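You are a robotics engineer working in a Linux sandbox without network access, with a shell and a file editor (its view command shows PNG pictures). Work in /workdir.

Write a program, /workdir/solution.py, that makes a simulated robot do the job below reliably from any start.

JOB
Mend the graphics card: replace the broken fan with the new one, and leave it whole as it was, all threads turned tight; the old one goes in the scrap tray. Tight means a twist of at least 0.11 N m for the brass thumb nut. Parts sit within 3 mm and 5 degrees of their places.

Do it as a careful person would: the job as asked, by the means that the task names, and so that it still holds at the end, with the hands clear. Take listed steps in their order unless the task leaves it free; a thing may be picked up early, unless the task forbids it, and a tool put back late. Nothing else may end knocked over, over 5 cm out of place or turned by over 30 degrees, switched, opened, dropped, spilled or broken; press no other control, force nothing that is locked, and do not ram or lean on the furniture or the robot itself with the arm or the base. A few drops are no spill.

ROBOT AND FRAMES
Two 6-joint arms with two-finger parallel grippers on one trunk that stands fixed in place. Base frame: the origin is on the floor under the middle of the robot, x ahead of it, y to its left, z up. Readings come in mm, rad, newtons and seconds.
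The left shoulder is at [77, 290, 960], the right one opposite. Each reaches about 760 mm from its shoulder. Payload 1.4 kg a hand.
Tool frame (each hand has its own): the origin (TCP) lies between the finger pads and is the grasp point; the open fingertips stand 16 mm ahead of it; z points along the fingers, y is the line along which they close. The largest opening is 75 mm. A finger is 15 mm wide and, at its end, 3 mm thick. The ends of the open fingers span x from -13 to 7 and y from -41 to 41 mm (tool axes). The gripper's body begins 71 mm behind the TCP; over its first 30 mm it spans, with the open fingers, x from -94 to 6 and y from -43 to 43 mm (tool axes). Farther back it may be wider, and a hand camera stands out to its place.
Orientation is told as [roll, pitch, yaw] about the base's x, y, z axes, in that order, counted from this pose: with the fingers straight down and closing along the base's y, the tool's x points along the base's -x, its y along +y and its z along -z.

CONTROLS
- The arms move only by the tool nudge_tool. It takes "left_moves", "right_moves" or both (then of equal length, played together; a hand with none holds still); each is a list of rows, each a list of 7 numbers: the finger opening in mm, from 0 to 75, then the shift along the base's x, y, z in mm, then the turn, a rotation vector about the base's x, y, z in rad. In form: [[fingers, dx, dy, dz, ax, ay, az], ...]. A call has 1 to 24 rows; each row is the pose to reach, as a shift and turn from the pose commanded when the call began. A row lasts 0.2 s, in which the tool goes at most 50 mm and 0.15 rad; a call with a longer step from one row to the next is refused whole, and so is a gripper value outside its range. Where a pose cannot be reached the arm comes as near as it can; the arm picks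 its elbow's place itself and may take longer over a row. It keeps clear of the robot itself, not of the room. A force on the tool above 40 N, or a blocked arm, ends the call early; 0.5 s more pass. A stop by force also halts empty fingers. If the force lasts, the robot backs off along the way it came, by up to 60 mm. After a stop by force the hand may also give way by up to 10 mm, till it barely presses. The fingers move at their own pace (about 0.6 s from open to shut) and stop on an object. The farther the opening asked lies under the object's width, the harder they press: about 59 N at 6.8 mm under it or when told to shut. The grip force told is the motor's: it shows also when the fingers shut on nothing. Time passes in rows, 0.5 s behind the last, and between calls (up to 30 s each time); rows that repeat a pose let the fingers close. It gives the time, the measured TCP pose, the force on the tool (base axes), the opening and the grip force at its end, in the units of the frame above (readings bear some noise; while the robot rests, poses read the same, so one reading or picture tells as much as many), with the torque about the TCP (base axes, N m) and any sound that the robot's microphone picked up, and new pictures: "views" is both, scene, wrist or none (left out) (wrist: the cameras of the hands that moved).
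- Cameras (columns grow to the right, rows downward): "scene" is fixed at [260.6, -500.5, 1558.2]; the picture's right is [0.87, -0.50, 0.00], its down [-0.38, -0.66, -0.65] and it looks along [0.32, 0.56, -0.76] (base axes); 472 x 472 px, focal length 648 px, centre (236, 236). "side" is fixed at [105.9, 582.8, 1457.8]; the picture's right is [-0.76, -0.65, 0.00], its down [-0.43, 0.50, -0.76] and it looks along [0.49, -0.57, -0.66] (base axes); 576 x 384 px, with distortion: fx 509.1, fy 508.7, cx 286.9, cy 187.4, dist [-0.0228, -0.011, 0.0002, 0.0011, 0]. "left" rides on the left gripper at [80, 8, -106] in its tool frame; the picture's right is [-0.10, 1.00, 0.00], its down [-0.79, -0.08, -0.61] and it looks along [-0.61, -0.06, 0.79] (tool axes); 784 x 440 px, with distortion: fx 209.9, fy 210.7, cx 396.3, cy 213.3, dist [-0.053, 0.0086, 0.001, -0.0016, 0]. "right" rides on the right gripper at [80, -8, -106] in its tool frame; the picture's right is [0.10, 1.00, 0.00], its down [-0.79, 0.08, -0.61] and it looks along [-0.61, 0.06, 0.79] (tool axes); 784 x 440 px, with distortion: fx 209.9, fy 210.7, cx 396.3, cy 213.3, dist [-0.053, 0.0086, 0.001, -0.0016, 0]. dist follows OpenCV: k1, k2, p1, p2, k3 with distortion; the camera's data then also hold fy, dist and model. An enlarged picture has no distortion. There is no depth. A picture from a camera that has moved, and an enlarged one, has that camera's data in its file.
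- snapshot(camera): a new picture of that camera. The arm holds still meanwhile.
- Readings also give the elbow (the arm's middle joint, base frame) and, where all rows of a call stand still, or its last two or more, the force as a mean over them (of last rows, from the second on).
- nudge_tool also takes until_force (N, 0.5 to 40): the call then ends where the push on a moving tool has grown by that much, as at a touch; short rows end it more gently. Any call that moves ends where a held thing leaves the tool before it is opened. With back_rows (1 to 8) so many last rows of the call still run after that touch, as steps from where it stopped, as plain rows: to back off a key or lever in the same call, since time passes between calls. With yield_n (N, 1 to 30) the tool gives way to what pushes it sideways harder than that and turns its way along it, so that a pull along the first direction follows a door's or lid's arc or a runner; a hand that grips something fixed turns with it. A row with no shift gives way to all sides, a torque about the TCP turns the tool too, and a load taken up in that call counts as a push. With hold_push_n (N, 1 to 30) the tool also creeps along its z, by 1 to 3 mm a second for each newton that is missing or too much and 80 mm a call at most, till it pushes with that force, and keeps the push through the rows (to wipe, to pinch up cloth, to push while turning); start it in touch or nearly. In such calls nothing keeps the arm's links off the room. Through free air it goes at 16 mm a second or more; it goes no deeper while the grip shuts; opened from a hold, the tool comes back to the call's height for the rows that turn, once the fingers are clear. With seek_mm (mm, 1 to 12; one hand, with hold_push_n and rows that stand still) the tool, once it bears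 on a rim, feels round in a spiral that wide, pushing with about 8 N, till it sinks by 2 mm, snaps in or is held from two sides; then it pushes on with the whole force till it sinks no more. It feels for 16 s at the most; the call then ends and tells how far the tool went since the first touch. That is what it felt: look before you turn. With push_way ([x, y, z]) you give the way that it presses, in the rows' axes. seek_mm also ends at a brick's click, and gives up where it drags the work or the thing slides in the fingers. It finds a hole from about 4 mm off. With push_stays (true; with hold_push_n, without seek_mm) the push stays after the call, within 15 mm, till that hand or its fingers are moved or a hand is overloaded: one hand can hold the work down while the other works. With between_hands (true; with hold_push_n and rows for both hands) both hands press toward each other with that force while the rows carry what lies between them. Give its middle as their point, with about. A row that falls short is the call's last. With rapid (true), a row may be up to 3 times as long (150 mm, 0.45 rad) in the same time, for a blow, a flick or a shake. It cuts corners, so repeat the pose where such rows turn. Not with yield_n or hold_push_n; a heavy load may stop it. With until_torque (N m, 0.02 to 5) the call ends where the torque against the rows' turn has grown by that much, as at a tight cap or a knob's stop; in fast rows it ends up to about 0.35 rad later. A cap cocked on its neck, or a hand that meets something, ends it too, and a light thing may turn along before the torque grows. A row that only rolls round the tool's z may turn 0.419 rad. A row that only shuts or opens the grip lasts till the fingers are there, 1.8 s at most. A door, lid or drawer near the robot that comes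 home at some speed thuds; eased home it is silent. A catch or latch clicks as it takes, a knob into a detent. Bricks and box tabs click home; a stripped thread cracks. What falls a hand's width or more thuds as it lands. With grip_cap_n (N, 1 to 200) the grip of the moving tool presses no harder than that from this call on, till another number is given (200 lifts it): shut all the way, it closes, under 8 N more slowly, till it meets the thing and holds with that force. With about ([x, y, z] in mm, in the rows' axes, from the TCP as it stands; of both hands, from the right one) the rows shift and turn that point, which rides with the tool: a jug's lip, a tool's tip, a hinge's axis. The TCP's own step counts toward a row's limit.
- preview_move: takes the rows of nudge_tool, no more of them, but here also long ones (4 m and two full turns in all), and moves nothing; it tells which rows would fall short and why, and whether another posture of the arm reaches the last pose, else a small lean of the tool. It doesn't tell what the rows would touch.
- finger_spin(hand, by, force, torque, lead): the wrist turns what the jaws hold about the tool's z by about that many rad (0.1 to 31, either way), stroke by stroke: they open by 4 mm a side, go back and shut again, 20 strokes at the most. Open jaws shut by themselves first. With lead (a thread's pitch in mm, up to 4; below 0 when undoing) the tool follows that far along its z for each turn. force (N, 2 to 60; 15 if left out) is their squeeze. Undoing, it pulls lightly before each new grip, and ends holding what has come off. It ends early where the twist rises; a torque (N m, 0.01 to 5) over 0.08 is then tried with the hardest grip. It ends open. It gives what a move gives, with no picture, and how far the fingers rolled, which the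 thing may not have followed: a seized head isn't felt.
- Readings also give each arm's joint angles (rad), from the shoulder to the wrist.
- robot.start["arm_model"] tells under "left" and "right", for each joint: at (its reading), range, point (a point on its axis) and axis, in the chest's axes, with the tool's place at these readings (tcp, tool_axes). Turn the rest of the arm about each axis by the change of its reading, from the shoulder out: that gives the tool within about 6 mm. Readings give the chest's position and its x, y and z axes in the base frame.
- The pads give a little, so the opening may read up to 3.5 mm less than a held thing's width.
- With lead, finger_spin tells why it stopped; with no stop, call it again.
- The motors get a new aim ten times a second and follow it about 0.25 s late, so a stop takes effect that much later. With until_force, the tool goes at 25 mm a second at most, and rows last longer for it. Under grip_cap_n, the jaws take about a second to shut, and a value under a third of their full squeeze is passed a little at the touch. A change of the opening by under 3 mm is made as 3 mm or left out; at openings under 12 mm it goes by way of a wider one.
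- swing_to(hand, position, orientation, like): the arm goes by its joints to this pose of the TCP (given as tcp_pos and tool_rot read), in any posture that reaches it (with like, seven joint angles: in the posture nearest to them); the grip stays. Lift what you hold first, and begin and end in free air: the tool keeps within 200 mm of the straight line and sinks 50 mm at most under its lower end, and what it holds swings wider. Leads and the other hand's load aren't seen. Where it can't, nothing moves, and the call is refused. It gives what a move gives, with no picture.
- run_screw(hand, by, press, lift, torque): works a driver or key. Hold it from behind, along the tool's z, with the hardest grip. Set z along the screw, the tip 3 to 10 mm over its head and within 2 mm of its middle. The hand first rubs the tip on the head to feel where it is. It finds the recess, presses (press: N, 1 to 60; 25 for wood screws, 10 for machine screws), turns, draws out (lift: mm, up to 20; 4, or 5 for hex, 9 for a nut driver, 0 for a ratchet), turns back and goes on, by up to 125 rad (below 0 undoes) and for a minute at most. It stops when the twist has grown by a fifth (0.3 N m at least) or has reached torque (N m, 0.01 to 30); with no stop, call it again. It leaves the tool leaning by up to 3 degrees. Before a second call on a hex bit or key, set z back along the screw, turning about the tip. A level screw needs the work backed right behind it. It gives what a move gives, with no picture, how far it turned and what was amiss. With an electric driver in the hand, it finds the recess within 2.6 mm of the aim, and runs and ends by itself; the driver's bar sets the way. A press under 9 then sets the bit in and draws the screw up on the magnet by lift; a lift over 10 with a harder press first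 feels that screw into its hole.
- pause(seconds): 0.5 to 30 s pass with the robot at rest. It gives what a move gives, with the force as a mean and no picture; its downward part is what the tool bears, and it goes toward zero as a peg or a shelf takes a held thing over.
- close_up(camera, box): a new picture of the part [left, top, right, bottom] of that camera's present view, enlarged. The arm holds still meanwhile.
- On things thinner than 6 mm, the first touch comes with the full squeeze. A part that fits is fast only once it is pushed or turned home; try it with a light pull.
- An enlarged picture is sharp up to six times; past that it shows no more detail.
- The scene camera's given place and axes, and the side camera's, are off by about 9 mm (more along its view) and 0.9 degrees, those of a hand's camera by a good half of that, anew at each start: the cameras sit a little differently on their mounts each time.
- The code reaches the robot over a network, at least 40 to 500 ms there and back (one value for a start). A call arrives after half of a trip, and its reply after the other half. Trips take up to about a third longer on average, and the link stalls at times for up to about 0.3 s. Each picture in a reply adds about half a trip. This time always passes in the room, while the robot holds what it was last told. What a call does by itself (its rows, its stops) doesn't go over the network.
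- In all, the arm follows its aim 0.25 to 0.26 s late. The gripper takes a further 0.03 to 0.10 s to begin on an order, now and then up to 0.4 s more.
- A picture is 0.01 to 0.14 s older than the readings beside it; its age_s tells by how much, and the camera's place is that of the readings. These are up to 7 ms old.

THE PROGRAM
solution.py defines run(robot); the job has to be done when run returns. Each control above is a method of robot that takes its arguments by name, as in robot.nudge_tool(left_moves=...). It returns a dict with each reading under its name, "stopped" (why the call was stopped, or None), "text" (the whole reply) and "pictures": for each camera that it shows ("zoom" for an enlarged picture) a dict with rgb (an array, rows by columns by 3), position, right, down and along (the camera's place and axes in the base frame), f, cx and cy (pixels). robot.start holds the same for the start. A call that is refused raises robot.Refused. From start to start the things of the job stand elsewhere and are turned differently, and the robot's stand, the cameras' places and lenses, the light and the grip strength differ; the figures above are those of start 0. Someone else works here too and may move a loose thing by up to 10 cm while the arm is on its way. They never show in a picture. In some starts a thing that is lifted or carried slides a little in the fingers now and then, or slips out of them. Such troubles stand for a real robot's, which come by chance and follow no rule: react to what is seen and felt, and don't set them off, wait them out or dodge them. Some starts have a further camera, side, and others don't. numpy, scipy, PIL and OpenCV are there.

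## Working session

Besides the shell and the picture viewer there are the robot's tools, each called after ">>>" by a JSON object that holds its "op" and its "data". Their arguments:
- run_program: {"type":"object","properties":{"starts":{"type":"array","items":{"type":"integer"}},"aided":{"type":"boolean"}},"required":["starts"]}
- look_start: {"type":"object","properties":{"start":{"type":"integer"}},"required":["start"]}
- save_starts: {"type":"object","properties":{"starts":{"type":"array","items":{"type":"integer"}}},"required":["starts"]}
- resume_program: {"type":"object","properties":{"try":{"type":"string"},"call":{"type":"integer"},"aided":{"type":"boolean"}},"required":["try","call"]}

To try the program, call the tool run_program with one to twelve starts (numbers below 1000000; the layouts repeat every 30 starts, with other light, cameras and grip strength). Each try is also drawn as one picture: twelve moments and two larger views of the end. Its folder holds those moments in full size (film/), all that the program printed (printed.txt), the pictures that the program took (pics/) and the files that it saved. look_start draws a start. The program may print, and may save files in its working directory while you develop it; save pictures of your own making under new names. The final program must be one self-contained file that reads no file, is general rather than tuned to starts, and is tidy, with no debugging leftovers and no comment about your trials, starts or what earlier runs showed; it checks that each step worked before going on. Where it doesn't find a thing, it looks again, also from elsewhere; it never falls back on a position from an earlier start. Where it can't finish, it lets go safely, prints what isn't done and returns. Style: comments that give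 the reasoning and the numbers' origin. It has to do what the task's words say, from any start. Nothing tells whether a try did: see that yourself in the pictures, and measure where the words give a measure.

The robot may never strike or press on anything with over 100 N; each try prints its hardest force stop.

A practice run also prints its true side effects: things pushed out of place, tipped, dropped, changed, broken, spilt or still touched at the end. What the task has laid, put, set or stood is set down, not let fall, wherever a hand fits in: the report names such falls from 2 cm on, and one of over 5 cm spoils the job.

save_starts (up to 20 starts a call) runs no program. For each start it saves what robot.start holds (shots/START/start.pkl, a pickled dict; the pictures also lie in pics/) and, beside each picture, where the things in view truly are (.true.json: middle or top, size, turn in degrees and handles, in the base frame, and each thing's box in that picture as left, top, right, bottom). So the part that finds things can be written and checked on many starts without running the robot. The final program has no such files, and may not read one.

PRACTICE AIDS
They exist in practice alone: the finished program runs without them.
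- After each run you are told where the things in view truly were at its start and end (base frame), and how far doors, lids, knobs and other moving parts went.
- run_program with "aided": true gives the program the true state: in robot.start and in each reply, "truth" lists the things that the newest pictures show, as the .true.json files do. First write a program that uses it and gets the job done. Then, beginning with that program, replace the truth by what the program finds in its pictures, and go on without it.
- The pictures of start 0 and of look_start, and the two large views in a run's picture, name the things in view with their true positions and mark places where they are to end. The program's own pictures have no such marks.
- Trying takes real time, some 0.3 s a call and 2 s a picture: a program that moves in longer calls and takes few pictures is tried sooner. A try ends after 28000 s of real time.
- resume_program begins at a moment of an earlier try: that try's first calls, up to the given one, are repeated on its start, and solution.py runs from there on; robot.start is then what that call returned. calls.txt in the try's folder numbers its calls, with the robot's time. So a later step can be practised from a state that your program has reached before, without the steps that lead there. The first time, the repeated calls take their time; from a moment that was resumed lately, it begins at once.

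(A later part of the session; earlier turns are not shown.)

View /workdir/m.png

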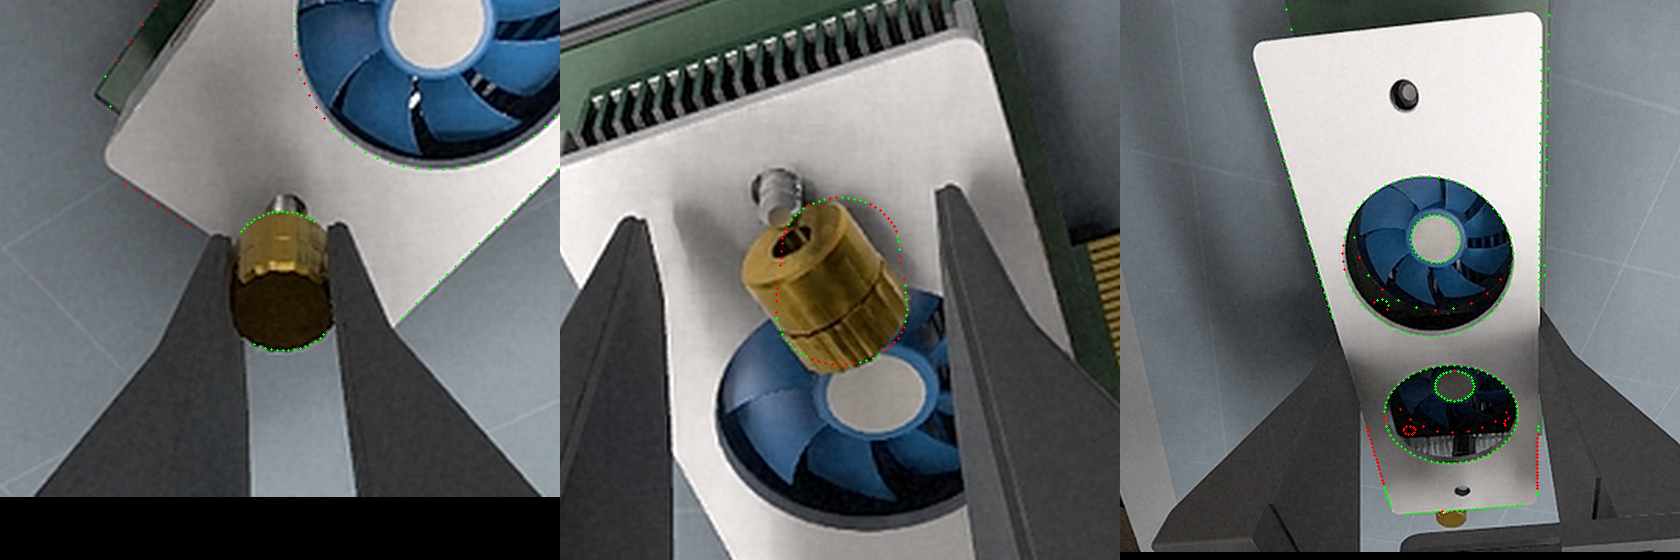

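```bash
cd /workdir && ls && wc src/* && cat src/00_geom.py src/10_vision.py
```

```text
b.sh
dev
lay.py
m.png
m1.png
m2.png
mont.py
overview.txt
pics
runs
shots
solution.py
src
src_old
start0
t1.py
t2.py
t3.py
t4.py
t5.py
t6.py
   86   279  2179 src/00_geom.py
  235  1707 12044 src/10_vision.py
  222  1483 10101 src/15_things.py
  328  1862 15596 src/20_arm.py
   87   611  4882 src/30_table.py
  337  2263 18175 src/40_hands.py
  289  1556 13742 src/50_job.py
 1584  9761 76719 total
import copy
import functools
import itertools

import cv2
import numpy as np

DEG = np.pi / 180


# ---------------------------------------------------------------- geometry
# Poses are 4 x 4 matrices, lengths are in mm and angles in rad.

def rot(vector):
    return cv2.Rodrigues(np.asarray(vector, float))[0]


def rotvec(matrix):
    spin = np.array([matrix[2, 1] - matrix[1, 2], matrix[0, 2] - matrix[2, 0],
                     matrix[1, 0] - matrix[0, 1]]) / 2
    sine, cosine = np.linalg.norm(spin), (np.trace(matrix) - 1) / 2
    if sine < 1e-6:
        return spin if cosine > 0 else cv2.Rodrigues(np.ascontiguousarray(matrix))[0].ravel()
    return spin / sine * np.arctan2(sine, cosine)


def frame(matrix=None, place=(0, 0, 0)):
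    pose = np.eye(4)
    pose[:3, 3] = place
    if matrix is not None:
        pose[:3, :3] = matrix
    return pose


def at(x=0.0, y=0.0, z=0.0, yaw=0.0):
    return frame(rot([0, 0, yaw]), (x, y, z))


def inv(pose):
    return frame(pose[:3, :3].T, -pose[:3, :3].T @ pose[:3, 3])


def apply(pose, points):
    return np.asarray(points, float) @ pose[:3, :3].T + pose[:3, 3]


def twist(six):
    return frame(rot(six[3:]), six[:3])


def untwist(pose):
    return np.r_[pose[:3, 3], rotvec(pose[:3, :3])]


def gap_between(goal, pose):
    """Shift and turn, in base axes, that take pose to goal."""
    return np.r_[goal[:3, 3] - pose[:3, 3], rotvec(goal[:3, :3] @ pose[:3, :3].T)]


def yaw_of(pose):
    return np.arctan2(pose[1, 0], pose[0, 0])


def tilt_of(pose):
    return np.arccos(np.clip(pose[2, 2], -1, 1))


def wrap(angle, period=2 * np.pi):
    return (angle + period / 2) % period - period / 2


def level(pose, z=None):
    """The same place and heading, lying flat."""
    return at(pose[0, 3], pose[1, 3], pose[2, 3] if z is None else z, yaw_of(pose))


def corners(low, high):
    return np.array(list(itertools.product(*zip(low, high))), float)


def jacobian(function, steps):
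    value = function(np.zeros(len(steps)))
    return value, np.stack([(function(d) - value) / d.sum() for d in np.diag(steps)], 1)


DOWN = frame(np.diag([-1.0, 1.0, -1.0]))  # fingers down, closing along y, camera on the -x side


# ---------------------------------------------------------------- fitting outlines to pictures

class View:
    """A picture with its camera, and a mask of what is known to be hidden in it."""

    def __init__(self, picture):
        self.rgb = picture["rgb"]
        self.image = cv2.GaussianBlur(self.rgb.astype(np.float32), (0, 0), 0.7)
        self.height, self.width = self.rgb.shape[:2]
        self.focal = np.array([picture["f"], picture.get("fy", picture["f"])])
        self.centre = np.array([picture["cx"], picture["cy"]]) - 0.5  # counted from pixel middles
        self.distortion = picture.get("dist")
        u, _, v = np.linalg.svd(np.c_[picture["right"], picture["down"], picture["along"]])
        self.pose = frame(u @ v, picture["position"])
        self.hidden = np.zeros((self.height, self.width), np.float32)

    def project(self, points):
        """Pixels of points given in the camera's frame."""
        flat = points[..., :2] / np.maximum(points[..., 2:], 1e-3)
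        if self.distortion is not None:
            k1, k2, p1, p2, k3 = self.distortion
            x, y = flat[..., 0], flat[..., 1]
            r = np.minimum(x * x + y * y, 6)  # the lens model holds only about as far as the picture
            gain = 1 + r * (k1 + r * (k2 + r * k3))
            flat = np.stack([x * gain + 2 * p1 * x * y + p2 * (r + 2 * x * x),
                             y * gain + p1 * (r + 2 * y * y) + 2 * p2 * x * y], -1)
        return flat * self.focal + self.centre

    def sample(self, spots, image):
        grid = spots.reshape(len(spots), -1, 2).astype(np.float32)
        values = cv2.remap(image, grid, None, cv2.INTER_LINEAR, borderMode=cv2.BORDER_REPLICATE)
        return values.reshape(spots.shape[:-1] + image.shape[2:])

    def shows(self, points):
        """Which points (camera frame) lie in the picture and are not hidden."""
        spots = self.project(points)
        inside = (spots > 3).all(-1) & (spots < [self.width - 4, self.height - 4]).all(-1)
        return inside & (points[..., 2] > 20) & (self.sample(spots[..., None, :], self.hidden)[..., 0] < 0.5)

    def area(self, outline, convex=False):
        """The pixels inside an outline (camera frame), or inside the hull of these points."""
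        spots = np.clip(self.project(outline), -2e4, 2e4).round().astype(np.int32)
        return cv2.fillPoly(np.zeros_like(self.hidden), [cv2.convexHull(spots) if convex else spots], 1.0)

    def without(self, area):
        """This view with an area hidden, and the 3 pixels round it that its blur reaches."""
        view = copy.copy(self)
        view.hidden = np.maximum(self.hidden, cv2.dilate(area, np.ones((7, 7))))
        return view


class Edges:
    """Points on a thing's edges: each with its tangent, the way from the edge's bright side to
    its dark side, and the mix of colour channels in which that is so."""

    def __init__(self, points, tangents, darker, colour):
        self.points = np.array(points, float)
        self.tangents, self.darker, self.colour = (
            np.broadcast_to(np.array(a, float), self.points.shape) for a in (tangents, darker, colour))

    def parts(self):
        return self.points, self.tangents, self.darker, self.colour

    def __add__(self, other):
        return Edges(*(np.r_[a, b] for a, b in zip(self.parts(), other.parts())))

    def __getitem__(self, which):
        return Edges(*(a[which] for a in self.parts()))

    def moved(self, pose):
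        turn = pose[:3, :3].T
        return Edges(apply(pose, self.points), self.tangents @ turn, self.darker @ turn, self.colour)

    def in_picture(self, view):
        """Pixels of these edges (camera frame) and their normals, bright to dark."""
        spots = view.project(self.points)
        along = view.project(self.points + 0.1 * self.tangents) - spots
        normals = np.c_[-along[:, 1], along[:, 0]] / (np.linalg.norm(along, axis=1)[:, None] + 1e-12)
        side = np.sum(normals * (view.project(self.points + 0.1 * self.darker) - spots), 1)
        return spots, normals * np.where(side < 0, -1, 1)[:, None]


def joined(edges):
    edges = list(edges)
    return sum(edges[1:], edges[0])


def segment(a, b, darker, colour, spacing=2.0):
    a, b = np.array(a, float), np.array(b, float)
    length = np.linalg.norm(b - a)
    count = max(1, round(length / spacing))
    return Edges(a + np.outer((np.arange(count) + 0.5) / count, b - a), (b - a) / length, darker, colour)


def ring(centre, radius, outward, colour, count, towards=0.0, half=np.pi):
    """A level circle, or the arc round one heading; outward is 1 where its outside is the
    darker side, else -1."""
    angles = towards + half * ((2 * np.arange(count) + 1) / count - 1)
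    radial = np.c_[np.cos(angles), np.sin(angles), 0 * angles]
    return Edges(centre + radius * radial, np.cross([0, 0, 1], radial), outward * radial, colour)


def box_sides(eye, a, b, corner, outward, colour, spacing=2.0):
    """The straight parts of a box's top rim (half sides a and b): those whose wall is turned
    away from the eye, and those whose wall faces it."""
    rim = joined(segment([corner - a, s * b, 0], [a - corner, s * b, 0], [0, s, 0], colour, spacing)
                 + segment([s * a, corner - b, 0], [s * a, b - corner, 0], [s, 0, 0], colour, spacing)
                 for s in (1, -1))
    facing = np.sum((eye - rim.points) * rim.darker, 1) > 0
    rim.darker = outward * rim.darker
    return rim[~facing], rim[facing]


def blocked(eye, points, low, high):
    """Which points a box hides from the eye."""
    way = np.where(abs(eye - points) < 1e-9, 1e-9, eye - points)
    a, b = (low - points) / way, (high - points) / way
    return np.maximum(np.minimum(a, b).max(1), 0) < np.minimum(np.maximum(a, b).min(1), 1)


def match_edges(view, edges, reach):
    """Search reach pixels to both sides of each edge point (camera frame) for a step of the
    right sense. Gives the normals, the places found, and which were found and are in view."""
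    spots, normals = edges.in_picture(view)
    offsets = np.arange(-reach - 1, reach + 1.01, 0.5)
    probes = spots[:, None] + offsets[:, None] * normals[:, None]
    along = normals[:, None, ::-1] * [1, -1]
    profile = sum(view.sample(probes + k * along, view.image) for k in (-1.5, 0, 1.5)) / 3
    profile = np.einsum("nsc,nc->ns", profile, edges.colour)
    drop, offsets = profile[:, :-2] - profile[:, 2:], offsets[1:-1]
    middle = drop[:, 1:-1]
    score = np.sqrt(np.maximum(middle, 0)) * np.exp(-0.5 * (offsets[1:-1] / reach) ** 2)
    score *= (middle >= drop[:, :-2]) & (middle > drop[:, 2:])
    peak = score.argmax(1) + 1
    a, b, c = (drop[np.arange(len(peak)), peak + k] for k in (-1, 0, 1))
    offset = offsets[peak] + 0.5 * np.clip(0.5 * (a - c) / np.minimum(a - 2 * b + c, -1e-6), -1, 1)
    found = spots + offset[:, None] * normals
    shown = view.shows(edges.points)
    # Under 3 grey levels a pixel, a step is not told from the cameras' grain.
    good = shown & (score.max(1) > 0) & (b > 3) & (view.sample(found[:, None], view.hidden)[:, 0] < 0.5)
    return normals, found, good, shown


class Fit:
    """A thing's pose in the camera's frame, refined on the edges that model(eye) gives for an
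    eye at that place in the thing's frame. spread is how far the prior may be off."""

    def __init__(self, view, model, pose, spread, reaches, prior=None):
        prior = pose if prior is None else prior
        belief = np.diag(1 / np.array(spread, float) ** 2)
        for reach in reaches:
            edges = model(inv(pose)[:3, 3])
            normals, found, good, shown = match_edges(view, edges.moved(pose), reach)

            def misses(step):
                return np.sum((view.project(apply(pose @ twist(step), edges.points)) - found) * normals, 1)

            for share in (1.0, 0.7, 0.5, 0.4):  # Tukey weights, ever narrower
                miss, slopes = jacobian(misses, [0.01] * 3 + [1e-4] * 3)
                width = max(1.0, reach * share)
                weights = good * np.maximum(0, 1 - (miss / width) ** 2) ** 2 / (0.5 * width) ** 2
                sureness = slopes.T @ (slopes * weights[:, None]) + belief
                pull = slopes.T @ (weights * miss) + belief @ untwist(inv(prior) @ pose)
                pose = pose @ twist(-np.linalg.solve(sureness, pull))
        self.pose, self.edges, self.shown = pose, edges, shown
        self.agreed = good & (abs(misses(np.zeros(6))) < 1.0)
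        self.count = self.agreed.sum()
        self.share = self.count / max(1, shown.sum())
        self.doubt = np.sqrt(np.diag(np.linalg.inv(sureness)))


def search(view, model, guesses, spread, span, step, keep=3):
    """The best fit within span of any of these poses (camera frame).

    Each guess is slid over a grid in its own plane; the few places where the blurred picture's
    gradients suit its edges best are then refined."""
    pixels = step * view.focal[0] / np.linalg.norm(guesses[0][:3, 3])
    blur = max(1.0, 0.6 * pixels)
    soft = cv2.GaussianBlur(view.image, (0, 0), blur)
    usable = np.pad(1 - view.hidden[1:-1, 1:-1], 1)[..., None] * np.float32(blur / 8)
    slopes = [cv2.Sobel(soft, -1, 1 - k, k) * usable for k in (0, 1)]
    ticks = np.arange(-span, span + 0.01, step)
    shifts = np.array([[x, y, 0] for x in ticks for y in ticks])
    peaks = []
    for guess in guesses:
        edges = model(inv(guess)[:3, 3])
        edges = edges[::max(1, len(edges.points) // 100)].moved(guess)
        normals = edges.in_picture(view)[1]
        spots = view.project(edges.points + (shifts @ guess[:3, :3].T)[:, None])
        drop = -sum(np.einsum("snc,nc->sn", view.sample(spots, slopes[k]), normals[:, k, None] * edges.colour)
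                    for k in (0, 1))
        scores = np.tanh(drop / 8).mean(1).reshape(len(ticks), -1).astype(np.float32)
        for k in np.flatnonzero(scores >= cv2.dilate(scores, np.ones((5, 5)))):
            peaks.append((scores.flat[k], guess @ at(*shifts[k])))
    peaks.sort(key=lambda peak: -peak[0])
    reaches = [max(2, k * pixels) for k in (2.0, 1.3, 0.8, 0.4, 0, 0)]
    return max((Fit(view, model, pose, spread, reaches) for _, pose in peaks[:keep]), key=lambda fit: fit.count)


RED, BLUE, GREY = (1, 0, 0), (0, 0, 1), (1 / 3, 1 / 3, 1 / 3)

# A finger's outline as its camera sees it, in the tool's frame with y counted from the pad:
# down the outer edge, over the tip and back up the pad's far edge. Triangulated from pictures at
# several openings; the tip is 11 mm wide and 16 mm ahead of the TCP.
FINGER_TIP = 16
FINGER = np.array([[5.6, 19.4, -39.6], [5.5, 7.64, -11.3], [5.33, 3.08, 15.0], [5.8, 1.9, 15.68],
                   [5.2, 0, 16], [-5.47, 0, 16], [-18.14, 0, 2.2], [-34.33, 1.1, -15.6]])


def finger_outlines(gap):
    whole = np.r_[[[6, 38, -105], [6, 38, -70], [6, 26, -50]], FINGER, [[-90, 2, -71], [-90, 0, -110]]]
    body = np.array([[-90, -90, -71], [-90, 90, -71], [6, 90, -71], [6, 90, -110], [6, -90, -110], [6, -90, -71]])
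    return [whole * [1, s, 1] + [0, s * gap / 2, 0] for s in (1, -1)] + [body]


def finger_edges(gap):
    edges = []
    for s in (1, -1):
        points = FINGER * [1, s, 1] + [0, s * gap / 2, 0]
        for i, darker in ((0, -s), (1, -s), (4, s), (5, s), (6, s)):
            edges.append(segment(points[i], points[i + 1], [0, darker, 0], GREY, 1.7)[1:-1])
        edges.append(Edges([points[3]] * 4, [0, 1, 0], [0, 0, -1], GREY))
    return joined(edges)


def hand_points(gap):
    """Points on the hand's underside, in the tool's frame: the fingers, and the body with the
    camera. The body's size is as told; the camera's housing ends at x = 97 and z = -93."""
    outline = np.r_[FINGER, [[-62, 5, -43], [-10, 10, -16]]]
    fingers = np.concatenate([outline * [1, s, 1] + [0, s * gap / 2, 0] for s in (1, -1)])
    body = [[x, y, -71] for x in (-94, -44, 6) for y in (-60, -30, 0, 30, 60)]
    camera = [[x, y, z] for x, z in ((35, -90), (65, -90), (97, -93), (105, -125)) for y in (-32, 0, 32)]
    return fingers, np.array(body + camera, float)
```

```bash
cd /workdir && cat src/15_things.py src/20_arm.py
```

```text
# ---------------------------------------------------------------- the things
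# A thing's frame lies in the middle of its top, z up. The card's frame is that of its shroud,
# with x from the bracket towards the broken fan. The sizes were measured by fitting each
# outline to close-ups from several sides, and hold to about 0.1 mm.

TABLE = 740.0    # nominal; what it is off by goes into each arm's calibration
STUD_X, STUD_TOP = 67.0, 8.5
FAN_X, FAN_Z, PEG_TOP = 27.95, -3.2, -6.0


class Thing:
    period = 2 * np.pi     # the turn after which it looks the same
    ways = 2               # from so many sides the fingers can take it
    mark = (0, 0, 0)       # the middle of its tell-tale colour
    patch = 40             # how wide that colour spreads
    balance = 0            # the x of its centre of mass
    leeway = 0.07          # how far from level it may be found

    def __init__(self, name):
        self.name = name
        self.pose = None      # where it was last seen,
        self.missing = False  # and whether it has since failed to be there
        self.seat = None      # its place in the card's frame, if it belongs to the card
        self.fitted = False   # whether it sits there
        self.in_hand = None   # its pose in the tool's frame, while it is held

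    @property
    def height(self):
        return -self.low[2]

    def put(self, pose):
        self.pose, self.missing = pose, False

    def lying(self, x, y, yaw):
        return at(x, y, TABLE + self.height, yaw)

    def body(self, margin=0):
        return corners(np.subtract(self.low, margin), np.add(self.high, margin))

    def underside(self, margin=0):
        """Points at most 12 mm apart all over its bottom."""
        ticks = [np.linspace(a - margin, b + margin, int((b - a + 2 * margin) / 12) + 2)
                 for a, b in zip(self.low[:2], self.high[:2])]
        return np.array([[x, y, self.low[2]] for x in ticks[0] for y in ticks[1]])

    def distance(self, points):
        """How far points (base frame) lie outside it, seen from above."""
        local = apply(inv(self.pose), points)[..., :2]
        return np.linalg.norm(local - np.clip(local, self.low[:2], self.high[:2]), axis=-1)

    def grip(self, yaw, lean):
        """The tool's pose in this thing's frame. The hand leans back towards its camera to reach
        farther; it then also takes the thing nearer its edge, and the tip's lower corner, 5.5 mm
        off its middle, keeps the same depth."""
        tip = at(-17 * lean, 0, 5.5 * np.sin(lean) - self.depth)
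        return at(self.balance, yaw=yaw) @ tip @ frame(rot([0, -lean, 0])) @ at(z=FINGER_TIP) @ DOWN

    def covers(self, view, pose):
        """The pixels that it takes up at this pose (camera frame)."""
        return view.area(apply(pose, self.body()), convex=True)

    def recognised(self, fit):
        """A true fit loses up to 40 % of its edges in shadow; a false one finds about a third."""
        return fit.share >= 0.55 and fit.count >= min(50, 0.3 * len(fit.edges.points))


class Fan(Thing):
    low, high, period, ways = (-25, -25, -10), (25, 25, 0), np.pi / 2, 4
    width, opening, depth = 50, 68, 8
    clear = PEG_TOP - FAN_Z + 10   # so far above its seat it is just off its pins
    holes = joined(ring([x, y, 0], 2.3, -1, GREY, 10) for x in (-20, 20) for y in (-20, 20))
    label = ring([0, 0, -0.55], 7.18, 1, RED, 32)  # white on the blue hub
    blades, wall = ring([0, 0, 0], 23.47, 1, BLUE, 48), ring([0, 0, 0], 23.47, -1, RED, 24)

    def face(self, eye):
        """Behind the bore's near rim the eye sees bright blades, under the far one a dark wall."""
        near = np.sum((eye - self.blades.points) * self.blades.darker, 1) > 0.3 * eye[2]
        far = np.sum((eye - self.wall.points) * self.wall.darker, 1) > 0
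        return self.holes + self.label + self.blades[near] + self.wall[far]

    def edges(self, eye):
        """The face, and as much of the dark frame's outline as has a light ground behind it."""
        if self.fitted:
            return self.face(eye)
        far, near = box_sides(eye, 25, 25, 4, -1, RED, 3.0)
        if self.in_hand is not None:
            return self.face(eye) + far
        return self.face(eye) + far + near.moved(at(z=-9.7))

    @staticmethod
    def tint(red, green, blue):
        return blue - red > 0.35


class BrokenFan(Fan):
    label = Fan.label[:0]  # its own is beige on beige
    blades, wall = ring([0, 0, 0], 23.47, 1, RED, 48), ring([0, 0, 0], 23.47, -1, GREY, 48)

    @staticmethod
    def tint(red, green, blue):
        return (red - blue > 0.45) & (red - green < 0.55) & (green - blue < 0.7)


class Shroud(Thing):
    low, high, period, patch = (-79, -29.5, -19), (79, 29.5, 0), np.pi, 110
    width, opening, depth = 59, 75, 12
    clear = STUD_TOP + 2.4
    holes = [ring([x, 0, 0], 22.5, -1, RED, 64) for x in (-28, 28)]

    def edges(self, eye):
        # Where a wall faces the eye, the rim is white on white.
        return box_sides(eye, 79, 29.5, 5, 1, RED)[0] + joined(self.holes)

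    def covers(self, view, pose):
        area = super().covers(view, pose)
        for hole in self.holes:
            top, under = (view.area(apply(pose @ at(z=z), hole.points)) for z in (0, -2.5))
            area *= 1 - top * under
        return area

    @staticmethod
    def tint(red, green, blue):
        return (green > 0.25) & (red - blue > 0.1)


class Nut(Thing):
    low, high, patch, period, ways = (-8, -8, -16), (8, 8, 0), 16, 0, 8
    width, opening, depth = 15.8, 34, 10
    clear, leeway = STUD_TOP, 0.003
    middle = np.array([0, 0, -8])
    pitch, thread = 0.8, 4.7   # it leaves its thread so far above the shroud, still on the stud
    rise = 0.0                 # how far above the shroud it stands while it is on its stud

    def edges(self, eye):
        """Its outline: bright or dark, brass has less blue and more red in it than its ground.
        The knurls' mean radius is 7.9 mm and the plain collar's 7.6 mm."""
        ground = (-0.6, 0, 1)
        towards = np.arctan2(eye[1], eye[0])
        half = np.arccos(min(1, 7.8 / np.hypot(eye[0], eye[1])))
        edges = (ring([0, 0, -15.56], 7.6, -1, ground, 30, towards, half)
                 + ring([0, 0, -1.2], 7.9, -1, ground, 30, towards + np.pi, np.pi - half))
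        for angle in (towards - half, towards + half):
            out = np.array([np.cos(angle), np.sin(angle), 0])
            edges += segment(7.6 * out - [0, 0, 15], 7.6 * out - [0, 0, 10], -out, ground, 1.5)
            edges += segment(7.9 * out - [0, 0, 8], 7.9 * out - [0, 0, 2], -out, ground, 1.5)
        return edges

    @staticmethod
    def tint(red, green, blue):
        return (green - blue > 0.7) & (red - green < 0.75)


class Tray(Thing):
    low, high, period, patch = (-60, -55, -26), (60, 55, 0), np.pi, 100
    floor, mark = -22, (0, 0, -18)

    def edges(self, eye):
        far, near = box_sides(eye, 60, 55, 12, -1, (-1, 1, 0), 3.0)
        return far + near.moved(at(z=-25))

    @staticmethod
    def tint(red, green, blue):
        return red - green > 0.75


def card_board():
    """The green board and its gold contacts, told from the mat by hue, since they mirror the
    lamps and may be darker or brighter than it."""
    z, green, gold = -27.9, (0, -1, 1), (-1, 0, 1)
    return joined([segment([-95, 36.1, z], [80, 36.1, z], [0, -1, 0], green, 4),
                   segment([31, -33.1, z], [80, -33.1, z], [0, 1, 0], green, 4),
                   segment([-95, -33.1, z], [-61, -33.1, z], [0, 1, 0], green, 4),
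                   segment([82.25, -31, z], [82.25, 34, z], [-1, 0, 0], green, 3),
                   segment([-43, -35.5, z], [27, -35.5, z], [0, 1, 0], RED, 3),
                   segment([-43, -40.65, z], [27, -40.65, z], [0, 1, 0], gold, 3),
                   segment([-57.6, -36.5, z], [-57.6, -40, z], [1, 0, 0], gold, 1),
                   segment([27.0, -36.5, z], [27.0, -40, z], [-1, 0, 0], gold, 1)])


def card_metal():
    """The ends of the heat sink's 18 fins and the three sockets behind the bracket."""
    fins = [Edges([[s * 76.2, y, -13] for y in np.linspace(-25.85, 25.85, 18)], [0, 1, 0], [s, 0, 0], RED)
            for s in (1, -1)]
    sockets = [segment([-88.2, y - 6, -21.2], [-88.2, y + 6, -21.2], [1, 0, 0], RED)
               + joined(segment([-97, y + 8 * s, -21.2], [-89, y + 8 * s, -21.2], [0, s, 0], RED) for s in (1, -1))
               for y in (-20.2, 1.9, 23.95)]
    return joined(fins + sockets)


class Card(Thing):
    low, high = (-102, -42, -32), (84, 38, 16)
    width, opening, depth, balance = 59, 75, 14, -5
    mark, tint = (-FAN_X, 0, FAN_Z), staticmethod(Fan.tint)
    board, metal = card_board(), card_metal()

    def __init__(self):
        super().__init__("card")
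        self.shroud, self.old_fan, self.new_fan = Shroud("shroud"), BrokenFan("broken fan"), Fan("new fan")
        self.nuts = [Nut("thumb nut at the card's end"), Nut("thumb nut by the bracket")]
        self.parts = [self.shroud, self.old_fan, self.new_fan, *self.nuts]
        seats = [at(), at(FAN_X, 0, FAN_Z), at(FAN_X, 0, FAN_Z), at(STUD_X, 0, 16), at(-STUD_X, 0, 16)]
        for part, seat in zip(self.parts, seats):
            part.seat, part.fitted = seat, part is not self.new_fan

    def put(self, pose):
        super().put(pose)
        for part in self.parts:
            if part.fitted:
                part.put(pose @ part.seat)

    def edges(self, eye):
        good_fan = at(*self.mark)
        if self.shroud.fitted:
            seen = ~blocked(eye, self.board.points, Shroud.low, Shroud.high)
            return self.shroud.edges(eye) + self.board[seen] + Fan.label.moved(good_fan)
        base = self.board + self.metal
        hidden = (blocked(eye, base.points, (-75, -26, -28), (75, 26, -13.2))
                  | blocked(eye, base.points, (-53, -25, -13), (53, 25, FAN_Z)))
        fans = [(self.new_fan, good_fan)] + [(fan, fan.seat) for fan in (self.old_fan, self.new_fan) if fan.fitted]
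        return base[~hidden] + joined(fan.face(eye - seat[:3, 3]).moved(seat) for fan, seat in fans)


# ---------------------------------------------------------------- the arms

class Trouble(Exception):
    """A step that could not be done."""


class Link:
    """The robot and its newest readings."""

    def __init__(self, robot):
        self.robot, self.readings = robot, robot.start

    def call(self, name, **arguments):
        try:
            reply = getattr(self.robot, name)(**arguments)
        except self.robot.Refused as why:
            raise Trouble(f"{name} was refused: {why}")
        if "left_tcp_pos" in reply:
            self.readings = reply
        return reply


class Camera:
    """A camera that is fixed in the room."""

    def __init__(self, link, name):
        self.link, self.name = link, name
        self.wide = View(link.robot.start["pictures"][name])

    @property
    def pose(self):
        return self.wide.pose

    def view(self, reply):
        view = View(next(iter(reply["pictures"].values())))
        view.pose = self.pose
        return view

    def snapshot(self):
        return self.view(self.link.call("snapshot", camera=self.name))

    def close_up(self, points):
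        """An enlarged picture that holds these points (base frame)."""
        size = np.array([self.wide.width, self.wide.height])
        spots = self.wide.project(apply(inv(self.pose), points))
        low, high = np.clip(spots.min(0), 0, size - 40), np.clip(spots.max(0), 40, size)
        box = [int(v) for v in (*low, *np.maximum(high, low + 20))]
        return self.view(self.link.call("close_up", camera=self.name, box=box))


class HandCamera(Camera):
    """A camera that rides on a hand. The hand is masked out of its views."""

    def __init__(self, arm):
        super().__init__(arm.link, arm.side)
        self.arm = arm
        self.seat = self.seat_as_told = inv(arm.read_pose()) @ self.wide.pose

    @property
    def pose(self):
        return self.arm.pose @ self.seat

    def view(self, reply):
        view = super().view(reply)
        outlines = [apply(inv(self.seat), outline) for outline in finger_outlines(self.arm.gap)]
        return view.without(np.max([view.area(outline) for outline in outlines], 0))

    def calibrate(self):
        """Find the camera's true seat on the hand from the open fingers in its picture."""
        told, edges = inv(self.seat_as_told), finger_edges(self.arm.gap)
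        view = super().view(self.link.call("close_up", camera=self.name, box=[306, 170, 486, 270]))
        fit = max((Fit(view, lambda eye: edges, told @ at(0.8 * across, y, 0.6 * across),
                       (8, 8, 8, 0.008, 0.008, 0.008), (30, 20, 12, 8, 5, 3, 2), told)
                   for across in (-9, -4.5, 0, 4.5, 9) for y in (-7, 0, 7)), key=lambda fit: fit.count)
        self.seat = inv(fit.pose)
        return fit.share > 0.7


class Chain:
    """The kinematics that robot.start tells for one arm."""
    JOINTS = [0, 1, 3, 4, 5, 6]  # the third of the seven listed joints does not move

    def __init__(self, model, chest):
        self.zero = np.array(model["at"])[self.JOINTS]
        self.limits = np.array(model["range"])[self.JOINTS]
        self.points = np.array(model["point"])[self.JOINTS] + chest
        axes = np.array(model["axis"])[self.JOINTS]
        self.axes = axes / np.linalg.norm(axes, axis=1)[:, None]
        u, _, v = np.linalg.svd(np.array(model["tool_axes"]).T)
        self.tool = frame(u @ v, np.array(model["tcp"]) + chest)
        self.foot = self.points[0, :2]
        self.wrist = apply(inv(self.tool), self.points[3])
        self.length = np.linalg.norm(np.diff(self.points[1:4], axis=0), axis=1).sum()

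    def forward(self, q, slopes=False):
        pose, axes, points = np.eye(4), [], []
        for axis, point, angle in zip(self.axes, self.points, q - self.zero):
            axes.append(pose[:3, :3] @ axis)
            points.append(apply(pose, point))
            turn = rot(axis * angle)
            pose = pose @ frame(turn, point - turn @ point)
        pose = pose @ self.tool
        if not slopes:
            return pose
        return pose, np.r_[np.cross(axes, pose[:3, 3] - points).T, np.transpose(axes)]

    def inverse(self, goal, q):
        """Joint angles for a pose, and by how much they miss it (1 rad counts as 300 mm)."""
        weights = np.array([1, 1, 1, 300, 300, 300.0])
        for _ in range(40):
            pose, slopes = self.forward(q, True)
            miss = gap_between(goal, pose) * weights
            if np.linalg.norm(miss) < 0.01:
                break
            slopes *= weights[:, None]
            step = np.linalg.solve(slopes.T @ slopes + 50 * np.eye(6), slopes.T @ miss)
            moved = np.clip(q + step * min(1, 0.4 / abs(step).max()), *self.limits.T)
            if abs(moved - q).max() < 1e-6:
                break
            q = moved
        return q, np.linalg.norm(miss)

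    def bearing(self, place):
        return np.arctan2(place[1] - self.foot[1], place[0] - self.foot[0])

    def roll(self, pose):
        """How far a tool that points about downward is turned from the arm's bearing."""
        return wrap(np.arctan2(-pose[0, 1], pose[1, 1]) - self.bearing(pose[:3, 3]))

    def stretch(self, pose):
        """The distance from shoulder to wrist at this pose, as a share of the longest."""
        wrist = apply(pose, self.wrist)
        out = np.linalg.norm(wrist[:2] - self.foot) - np.linalg.norm(self.points[1, :2] - self.foot)
        return np.hypot(out, wrist[2] - self.points[1, 2]) / self.length


class Arm:
    """One arm, driven by where its fingers truly are rather than by where they are read."""

    # How far each joint trails its command before friction lets it go, and the play between its
    # motor and its link (half widths, measured with small steps in free air).
    DEAD_BAND = np.array([0.32, 1.24, 0.66, 0.6, 0.72, 0.76]) * DEG
    BIAS = np.array([0.08, -0.1, -0.04, 0.04, 0.02, 0.02]) * DEG
    PLAY = np.array([0.16, 0.03, 0.05, 0.19, 0.16, 0.17]) * DEG

    # Spread of the unknown errors: six joint offsets, the shoulder's height, the hand's seat on
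    # the wrist (six), and last the x, y and heading of the thing that is being looked at.
    SPREAD = np.r_[[1.5 * DEG] * 6, 6, [0.8] * 3, [0.3 * DEG] * 3, 100, 100, 1]

    def __init__(self, link, side):
        self.link, self.side = link, side
        start = link.robot.start
        self.chain = Chain(start["arm_model"][side], start["chest position"])
        self.errors, self.doubt = np.zeros(16), np.diag(self.SPREAD ** 2)
        self.landmark, self.taught = None, False
        self.lead = np.zeros(6)   # command minus reading, per joint
        self.play = np.zeros(6)   # reading minus link, per joint
        self.q = self.read_joints()
        self.opening = min(75.0, self.gap)
        self.camera = HandCamera(self)
        self.held = None

    # ---- where it is

    def reading(self, name):
        return self.link.readings[f"{self.side}_{name}"]

    def read_pose(self):
        roll, pitch, yaw = self.reading("tool_rot")
        turn = rot([0, 0, yaw]) @ rot([0, pitch, 0]) @ rot([roll, 0, 0])
        return frame(turn, self.reading("tcp_pos")) @ DOWN

    def read_joints(self):
        # The pose is told more finely than the joint angles are.
        told = np.array(self.reading("joint angles"))[Chain.JOINTS]
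        return self.chain.inverse(self.read_pose(), told)[0]

    def pose_with(self, errors):
        bent = self.chain.forward(self.q - self.play + errors[:6])
        return at(z=errors[6]) @ bent @ twist(errors[7:13])

    @property
    def pose(self):
        return self.pose_with(self.errors)

    @property
    def gap(self):
        return self.reading("finger_gap")

    def joints_for(self, pose, near):
        """The readings (without play) at which the tool truly has this pose, and the miss."""
        bent = at(z=-self.errors[6]) @ pose @ inv(twist(self.errors[7:13]))
        q, miss = self.chain.inverse(bent, near + self.errors[:6])
        return q - self.errors[:6], miss

    def learn(self, thing, fit):
        """Kalman update of the arm's errors from the sight of a thing that lies flat.

        Its height and level are known. Its place is taken, in this order, to be just what it was
        at the last update, about where it was last seen, or anywhere."""
        def misfit(step):
            errors = self.errors + step
            lies = thing.lying(*errors[13:])
            return untwist(inv(lies) @ self.pose_with(errors) @ self.camera.seat @ fit.pose)

        noise = np.diag(np.r_[[0.7] * 3, [0.25 * DEG] * 3] ** 2 + (3 * fit.doubt) ** 2)
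        places = [(None, None)] * (self.landmark is thing)
        places += [(thing.pose, (8, 8, 3 * DEG))] * (thing.pose is not None)
        for pose, spread in places + [(self.camera.pose @ fit.pose, self.SPREAD[13:])]:
            if pose is not None:
                self.errors[13:] = pose[0, 3], pose[1, 3], yaw_of(pose)
                self.doubt[13:], self.doubt[:, 13:] = 0, 0
                self.doubt[13:, 13:] = np.diag(np.square(spread))
            miss, slopes = jacobian(misfit, self.SPREAD * 1e-4)
            weight = np.linalg.inv(slopes @ self.doubt @ slopes.T + noise)
            if miss @ weight @ miss < 22:  # chi-square of six values, passed once in a thousand
                gain = self.doubt @ slopes.T @ weight
                self.errors -= gain @ miss
                self.doubt -= gain @ slopes @ self.doubt
                self.doubt[:6, :6] += np.eye(6) * (0.02 * DEG) ** 2  # sag changes with posture
                self.landmark, self.taught = thing, True
                return
        self.landmark = None

    # ---- moving

    def send(self, rows, **options):
        """Play rows of (opening, joint aims, how much further each joint is commanded).

        Tells whether until_torque ended them; any other stop is a Trouble."""
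        limits = np.array([47, 0.145]) * (3 if options.get("rapid") else 1)  # just under a row's
        last, steps = self.q + self.lead, []
        for opening, aim, lead in rows:
            step = gap_between(self.chain.forward(aim + lead), self.chain.forward(last))
            # Near full stretch a fast elbow outruns the shoulder, and the hand dips.
            count = int(max(*np.linalg.norm(step.reshape(2, 3), axis=1) / limits, abs(aim + lead - last)[2] / 0.1)) + 1
            steps += [(opening, aim, command) for command in np.linspace(last, aim + lead, count + 1)[1:]]
            last = aim + lead
        for first in range(0, len(steps), 24):
            openings, aims, commands = zip(*steps[first:first + 24])
            origin = self.chain.forward(self.q + self.lead)
            moves = [[float(opening), *gap_between(self.chain.forward(command), origin).tolist()]
                     for opening, command in zip(openings, commands)]
            reply = self.link.call("nudge_tool", **{f"{self.side}_moves": moves}, **options)
            stop = reply["stopped"] or next((key for key in reply if "out of reach" in key), None)
            if stop and not reply["stopped"]:  # the command is then unknown, and a swing sets it anew
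                self.link.call("swing_to", hand=self.side, position=self.reading("tcp_pos"),
                               orientation=self.reading("tool_rot"), like=self.reading("joint angles"))
            before, self.q, self.opening = self.q, self.read_joints(), openings[-1]
            for step in np.diff([before, *(() if stop else aims[:-1]), self.q], axis=0):
                self.play = np.clip(self.play + step, -self.PLAY, self.PLAY)
            self.lead = np.zeros(6) if stop else commands[-1] - self.q
            if stop and "until_torque" in options and "torque" in stop:
                return True
            if stop:
                raise Trouble(f"the {self.side} arm stopped: {stop}")
        return False

    def follow(self, poses, opening=None, **options):
        """Go through these true poses, each joint led by its dead band in the way that it goes.

        With an opening the fingers go there first, while the arm pushes no way."""
        q, rows, way = self.q - self.play, [], np.clip(self.lead / self.DEAD_BAND, -1, 1)
        if opening is None:
            opening = self.opening
        else:
            rows, way = [(self.opening, self.q, self.BIAS)] * 2 + [(opening, self.q, self.BIAS)], 0
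        if opening == 0:
            self.landmark = None  # shut fingers move things
        for pose in poses:
            aim, miss = self.joints_for(pose, q)
            if miss > 5:
                raise Trouble(f"the {self.side} arm cannot reach {pose[:3, 3].round()}")
            way = np.clip(way + (aim - q) / (0.1 * DEG), -1, 1)
            rows.append((opening, aim + way * self.PLAY, way * self.DEAD_BAND + self.BIAS))
            q = aim
        rest = rows[-1:] * (2 if len(poses) > 1 else 0)  # lets the joints stop before they are read
        return self.send(rows + rest, **options)

    def fingers(self, opening):
        self.follow([], opening)

    def line(self, goal, step, start=None):
        """Poses on the straight way to goal; the wrist turns round by the side it can."""
        start = self.pose if start is None else start
        headings = [self.chain.bearing(pose[:3, 3]) + self.chain.roll(pose) for pose in (start, goal)]
        leans = [rot([0, 0, -h]) @ pose[:3, :3] for h, pose in zip(headings, (start, goal))]
        lean, shift = rotvec(leans[1] @ leans[0].T), goal[:3, 3] - start[:3, 3]
        turn = headings[1] - headings[0]
        count = int(max(np.linalg.norm(shift) / step, np.hypot(np.linalg.norm(lean), turn) / 0.12)) + 1
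        return [frame(rot([0, 0, headings[0] + s * turn]) @ rot(s * lean) @ leans[0],
                      start[:3, 3] + s * shift) for s in np.arange(1, count + 1) / count]

    def move(self, goal, step=10.0, opening=None):
        self.follow(self.line(goal, step), opening)

    def settle(self, goal, slack, point=(0, 0, 0), tries=10):
        """Bring a point of the tool within slack (sideways, height, tilt, heading) of its goal.

        A joint that moves lands with a scatter of about 0.15 degrees, so each try moves as few
        joints as will do and leaves the rest stuck in the middle of their dead bands. Gives the
        number of tries that it took."""
        weights = 1 / np.array(slack)[[0, 0, 1, 2, 2, 3]]
        choices = [np.array(c) for c in itertools.product((False, True), repeat=6) if any(c)]
        for done in range(tries):
            pose = self.pose
            miss = gap_between(goal @ at(*point), pose @ at(*point)) * weights
            if abs(miss).max() < 1:
                return done
            slopes = self.chain.forward(self.q, True)[1]
            slopes[:3] += np.cross(slopes[3:].T, pose[:3, :3] @ point).T
            slopes *= weights[:, None]
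            best, step = np.inf, None
            for moved in choices:
                part = np.linalg.lstsq(slopes[:, moved], miss, rcond=None)[0]
                cost = (np.sum((miss - slopes[:, moved] @ part) ** 2)
                        + np.sum((slopes[:, moved] * 0.07 * DEG) ** 2))
                if cost < best:
                    best, step = cost, np.zeros(6)
                    step[moved] = part
            way = np.sign(step)
            step *= min(1, 2.5 * DEG / abs(step).max())
            aim = self.q + step + abs(way) * (way * self.PLAY - self.play)
            lead = way * np.maximum(0.9 * self.DEAD_BAND, way * (self.lead - self.BIAS))
            self.send([(self.opening, aim, self.BIAS + lead)])
        return tries
```

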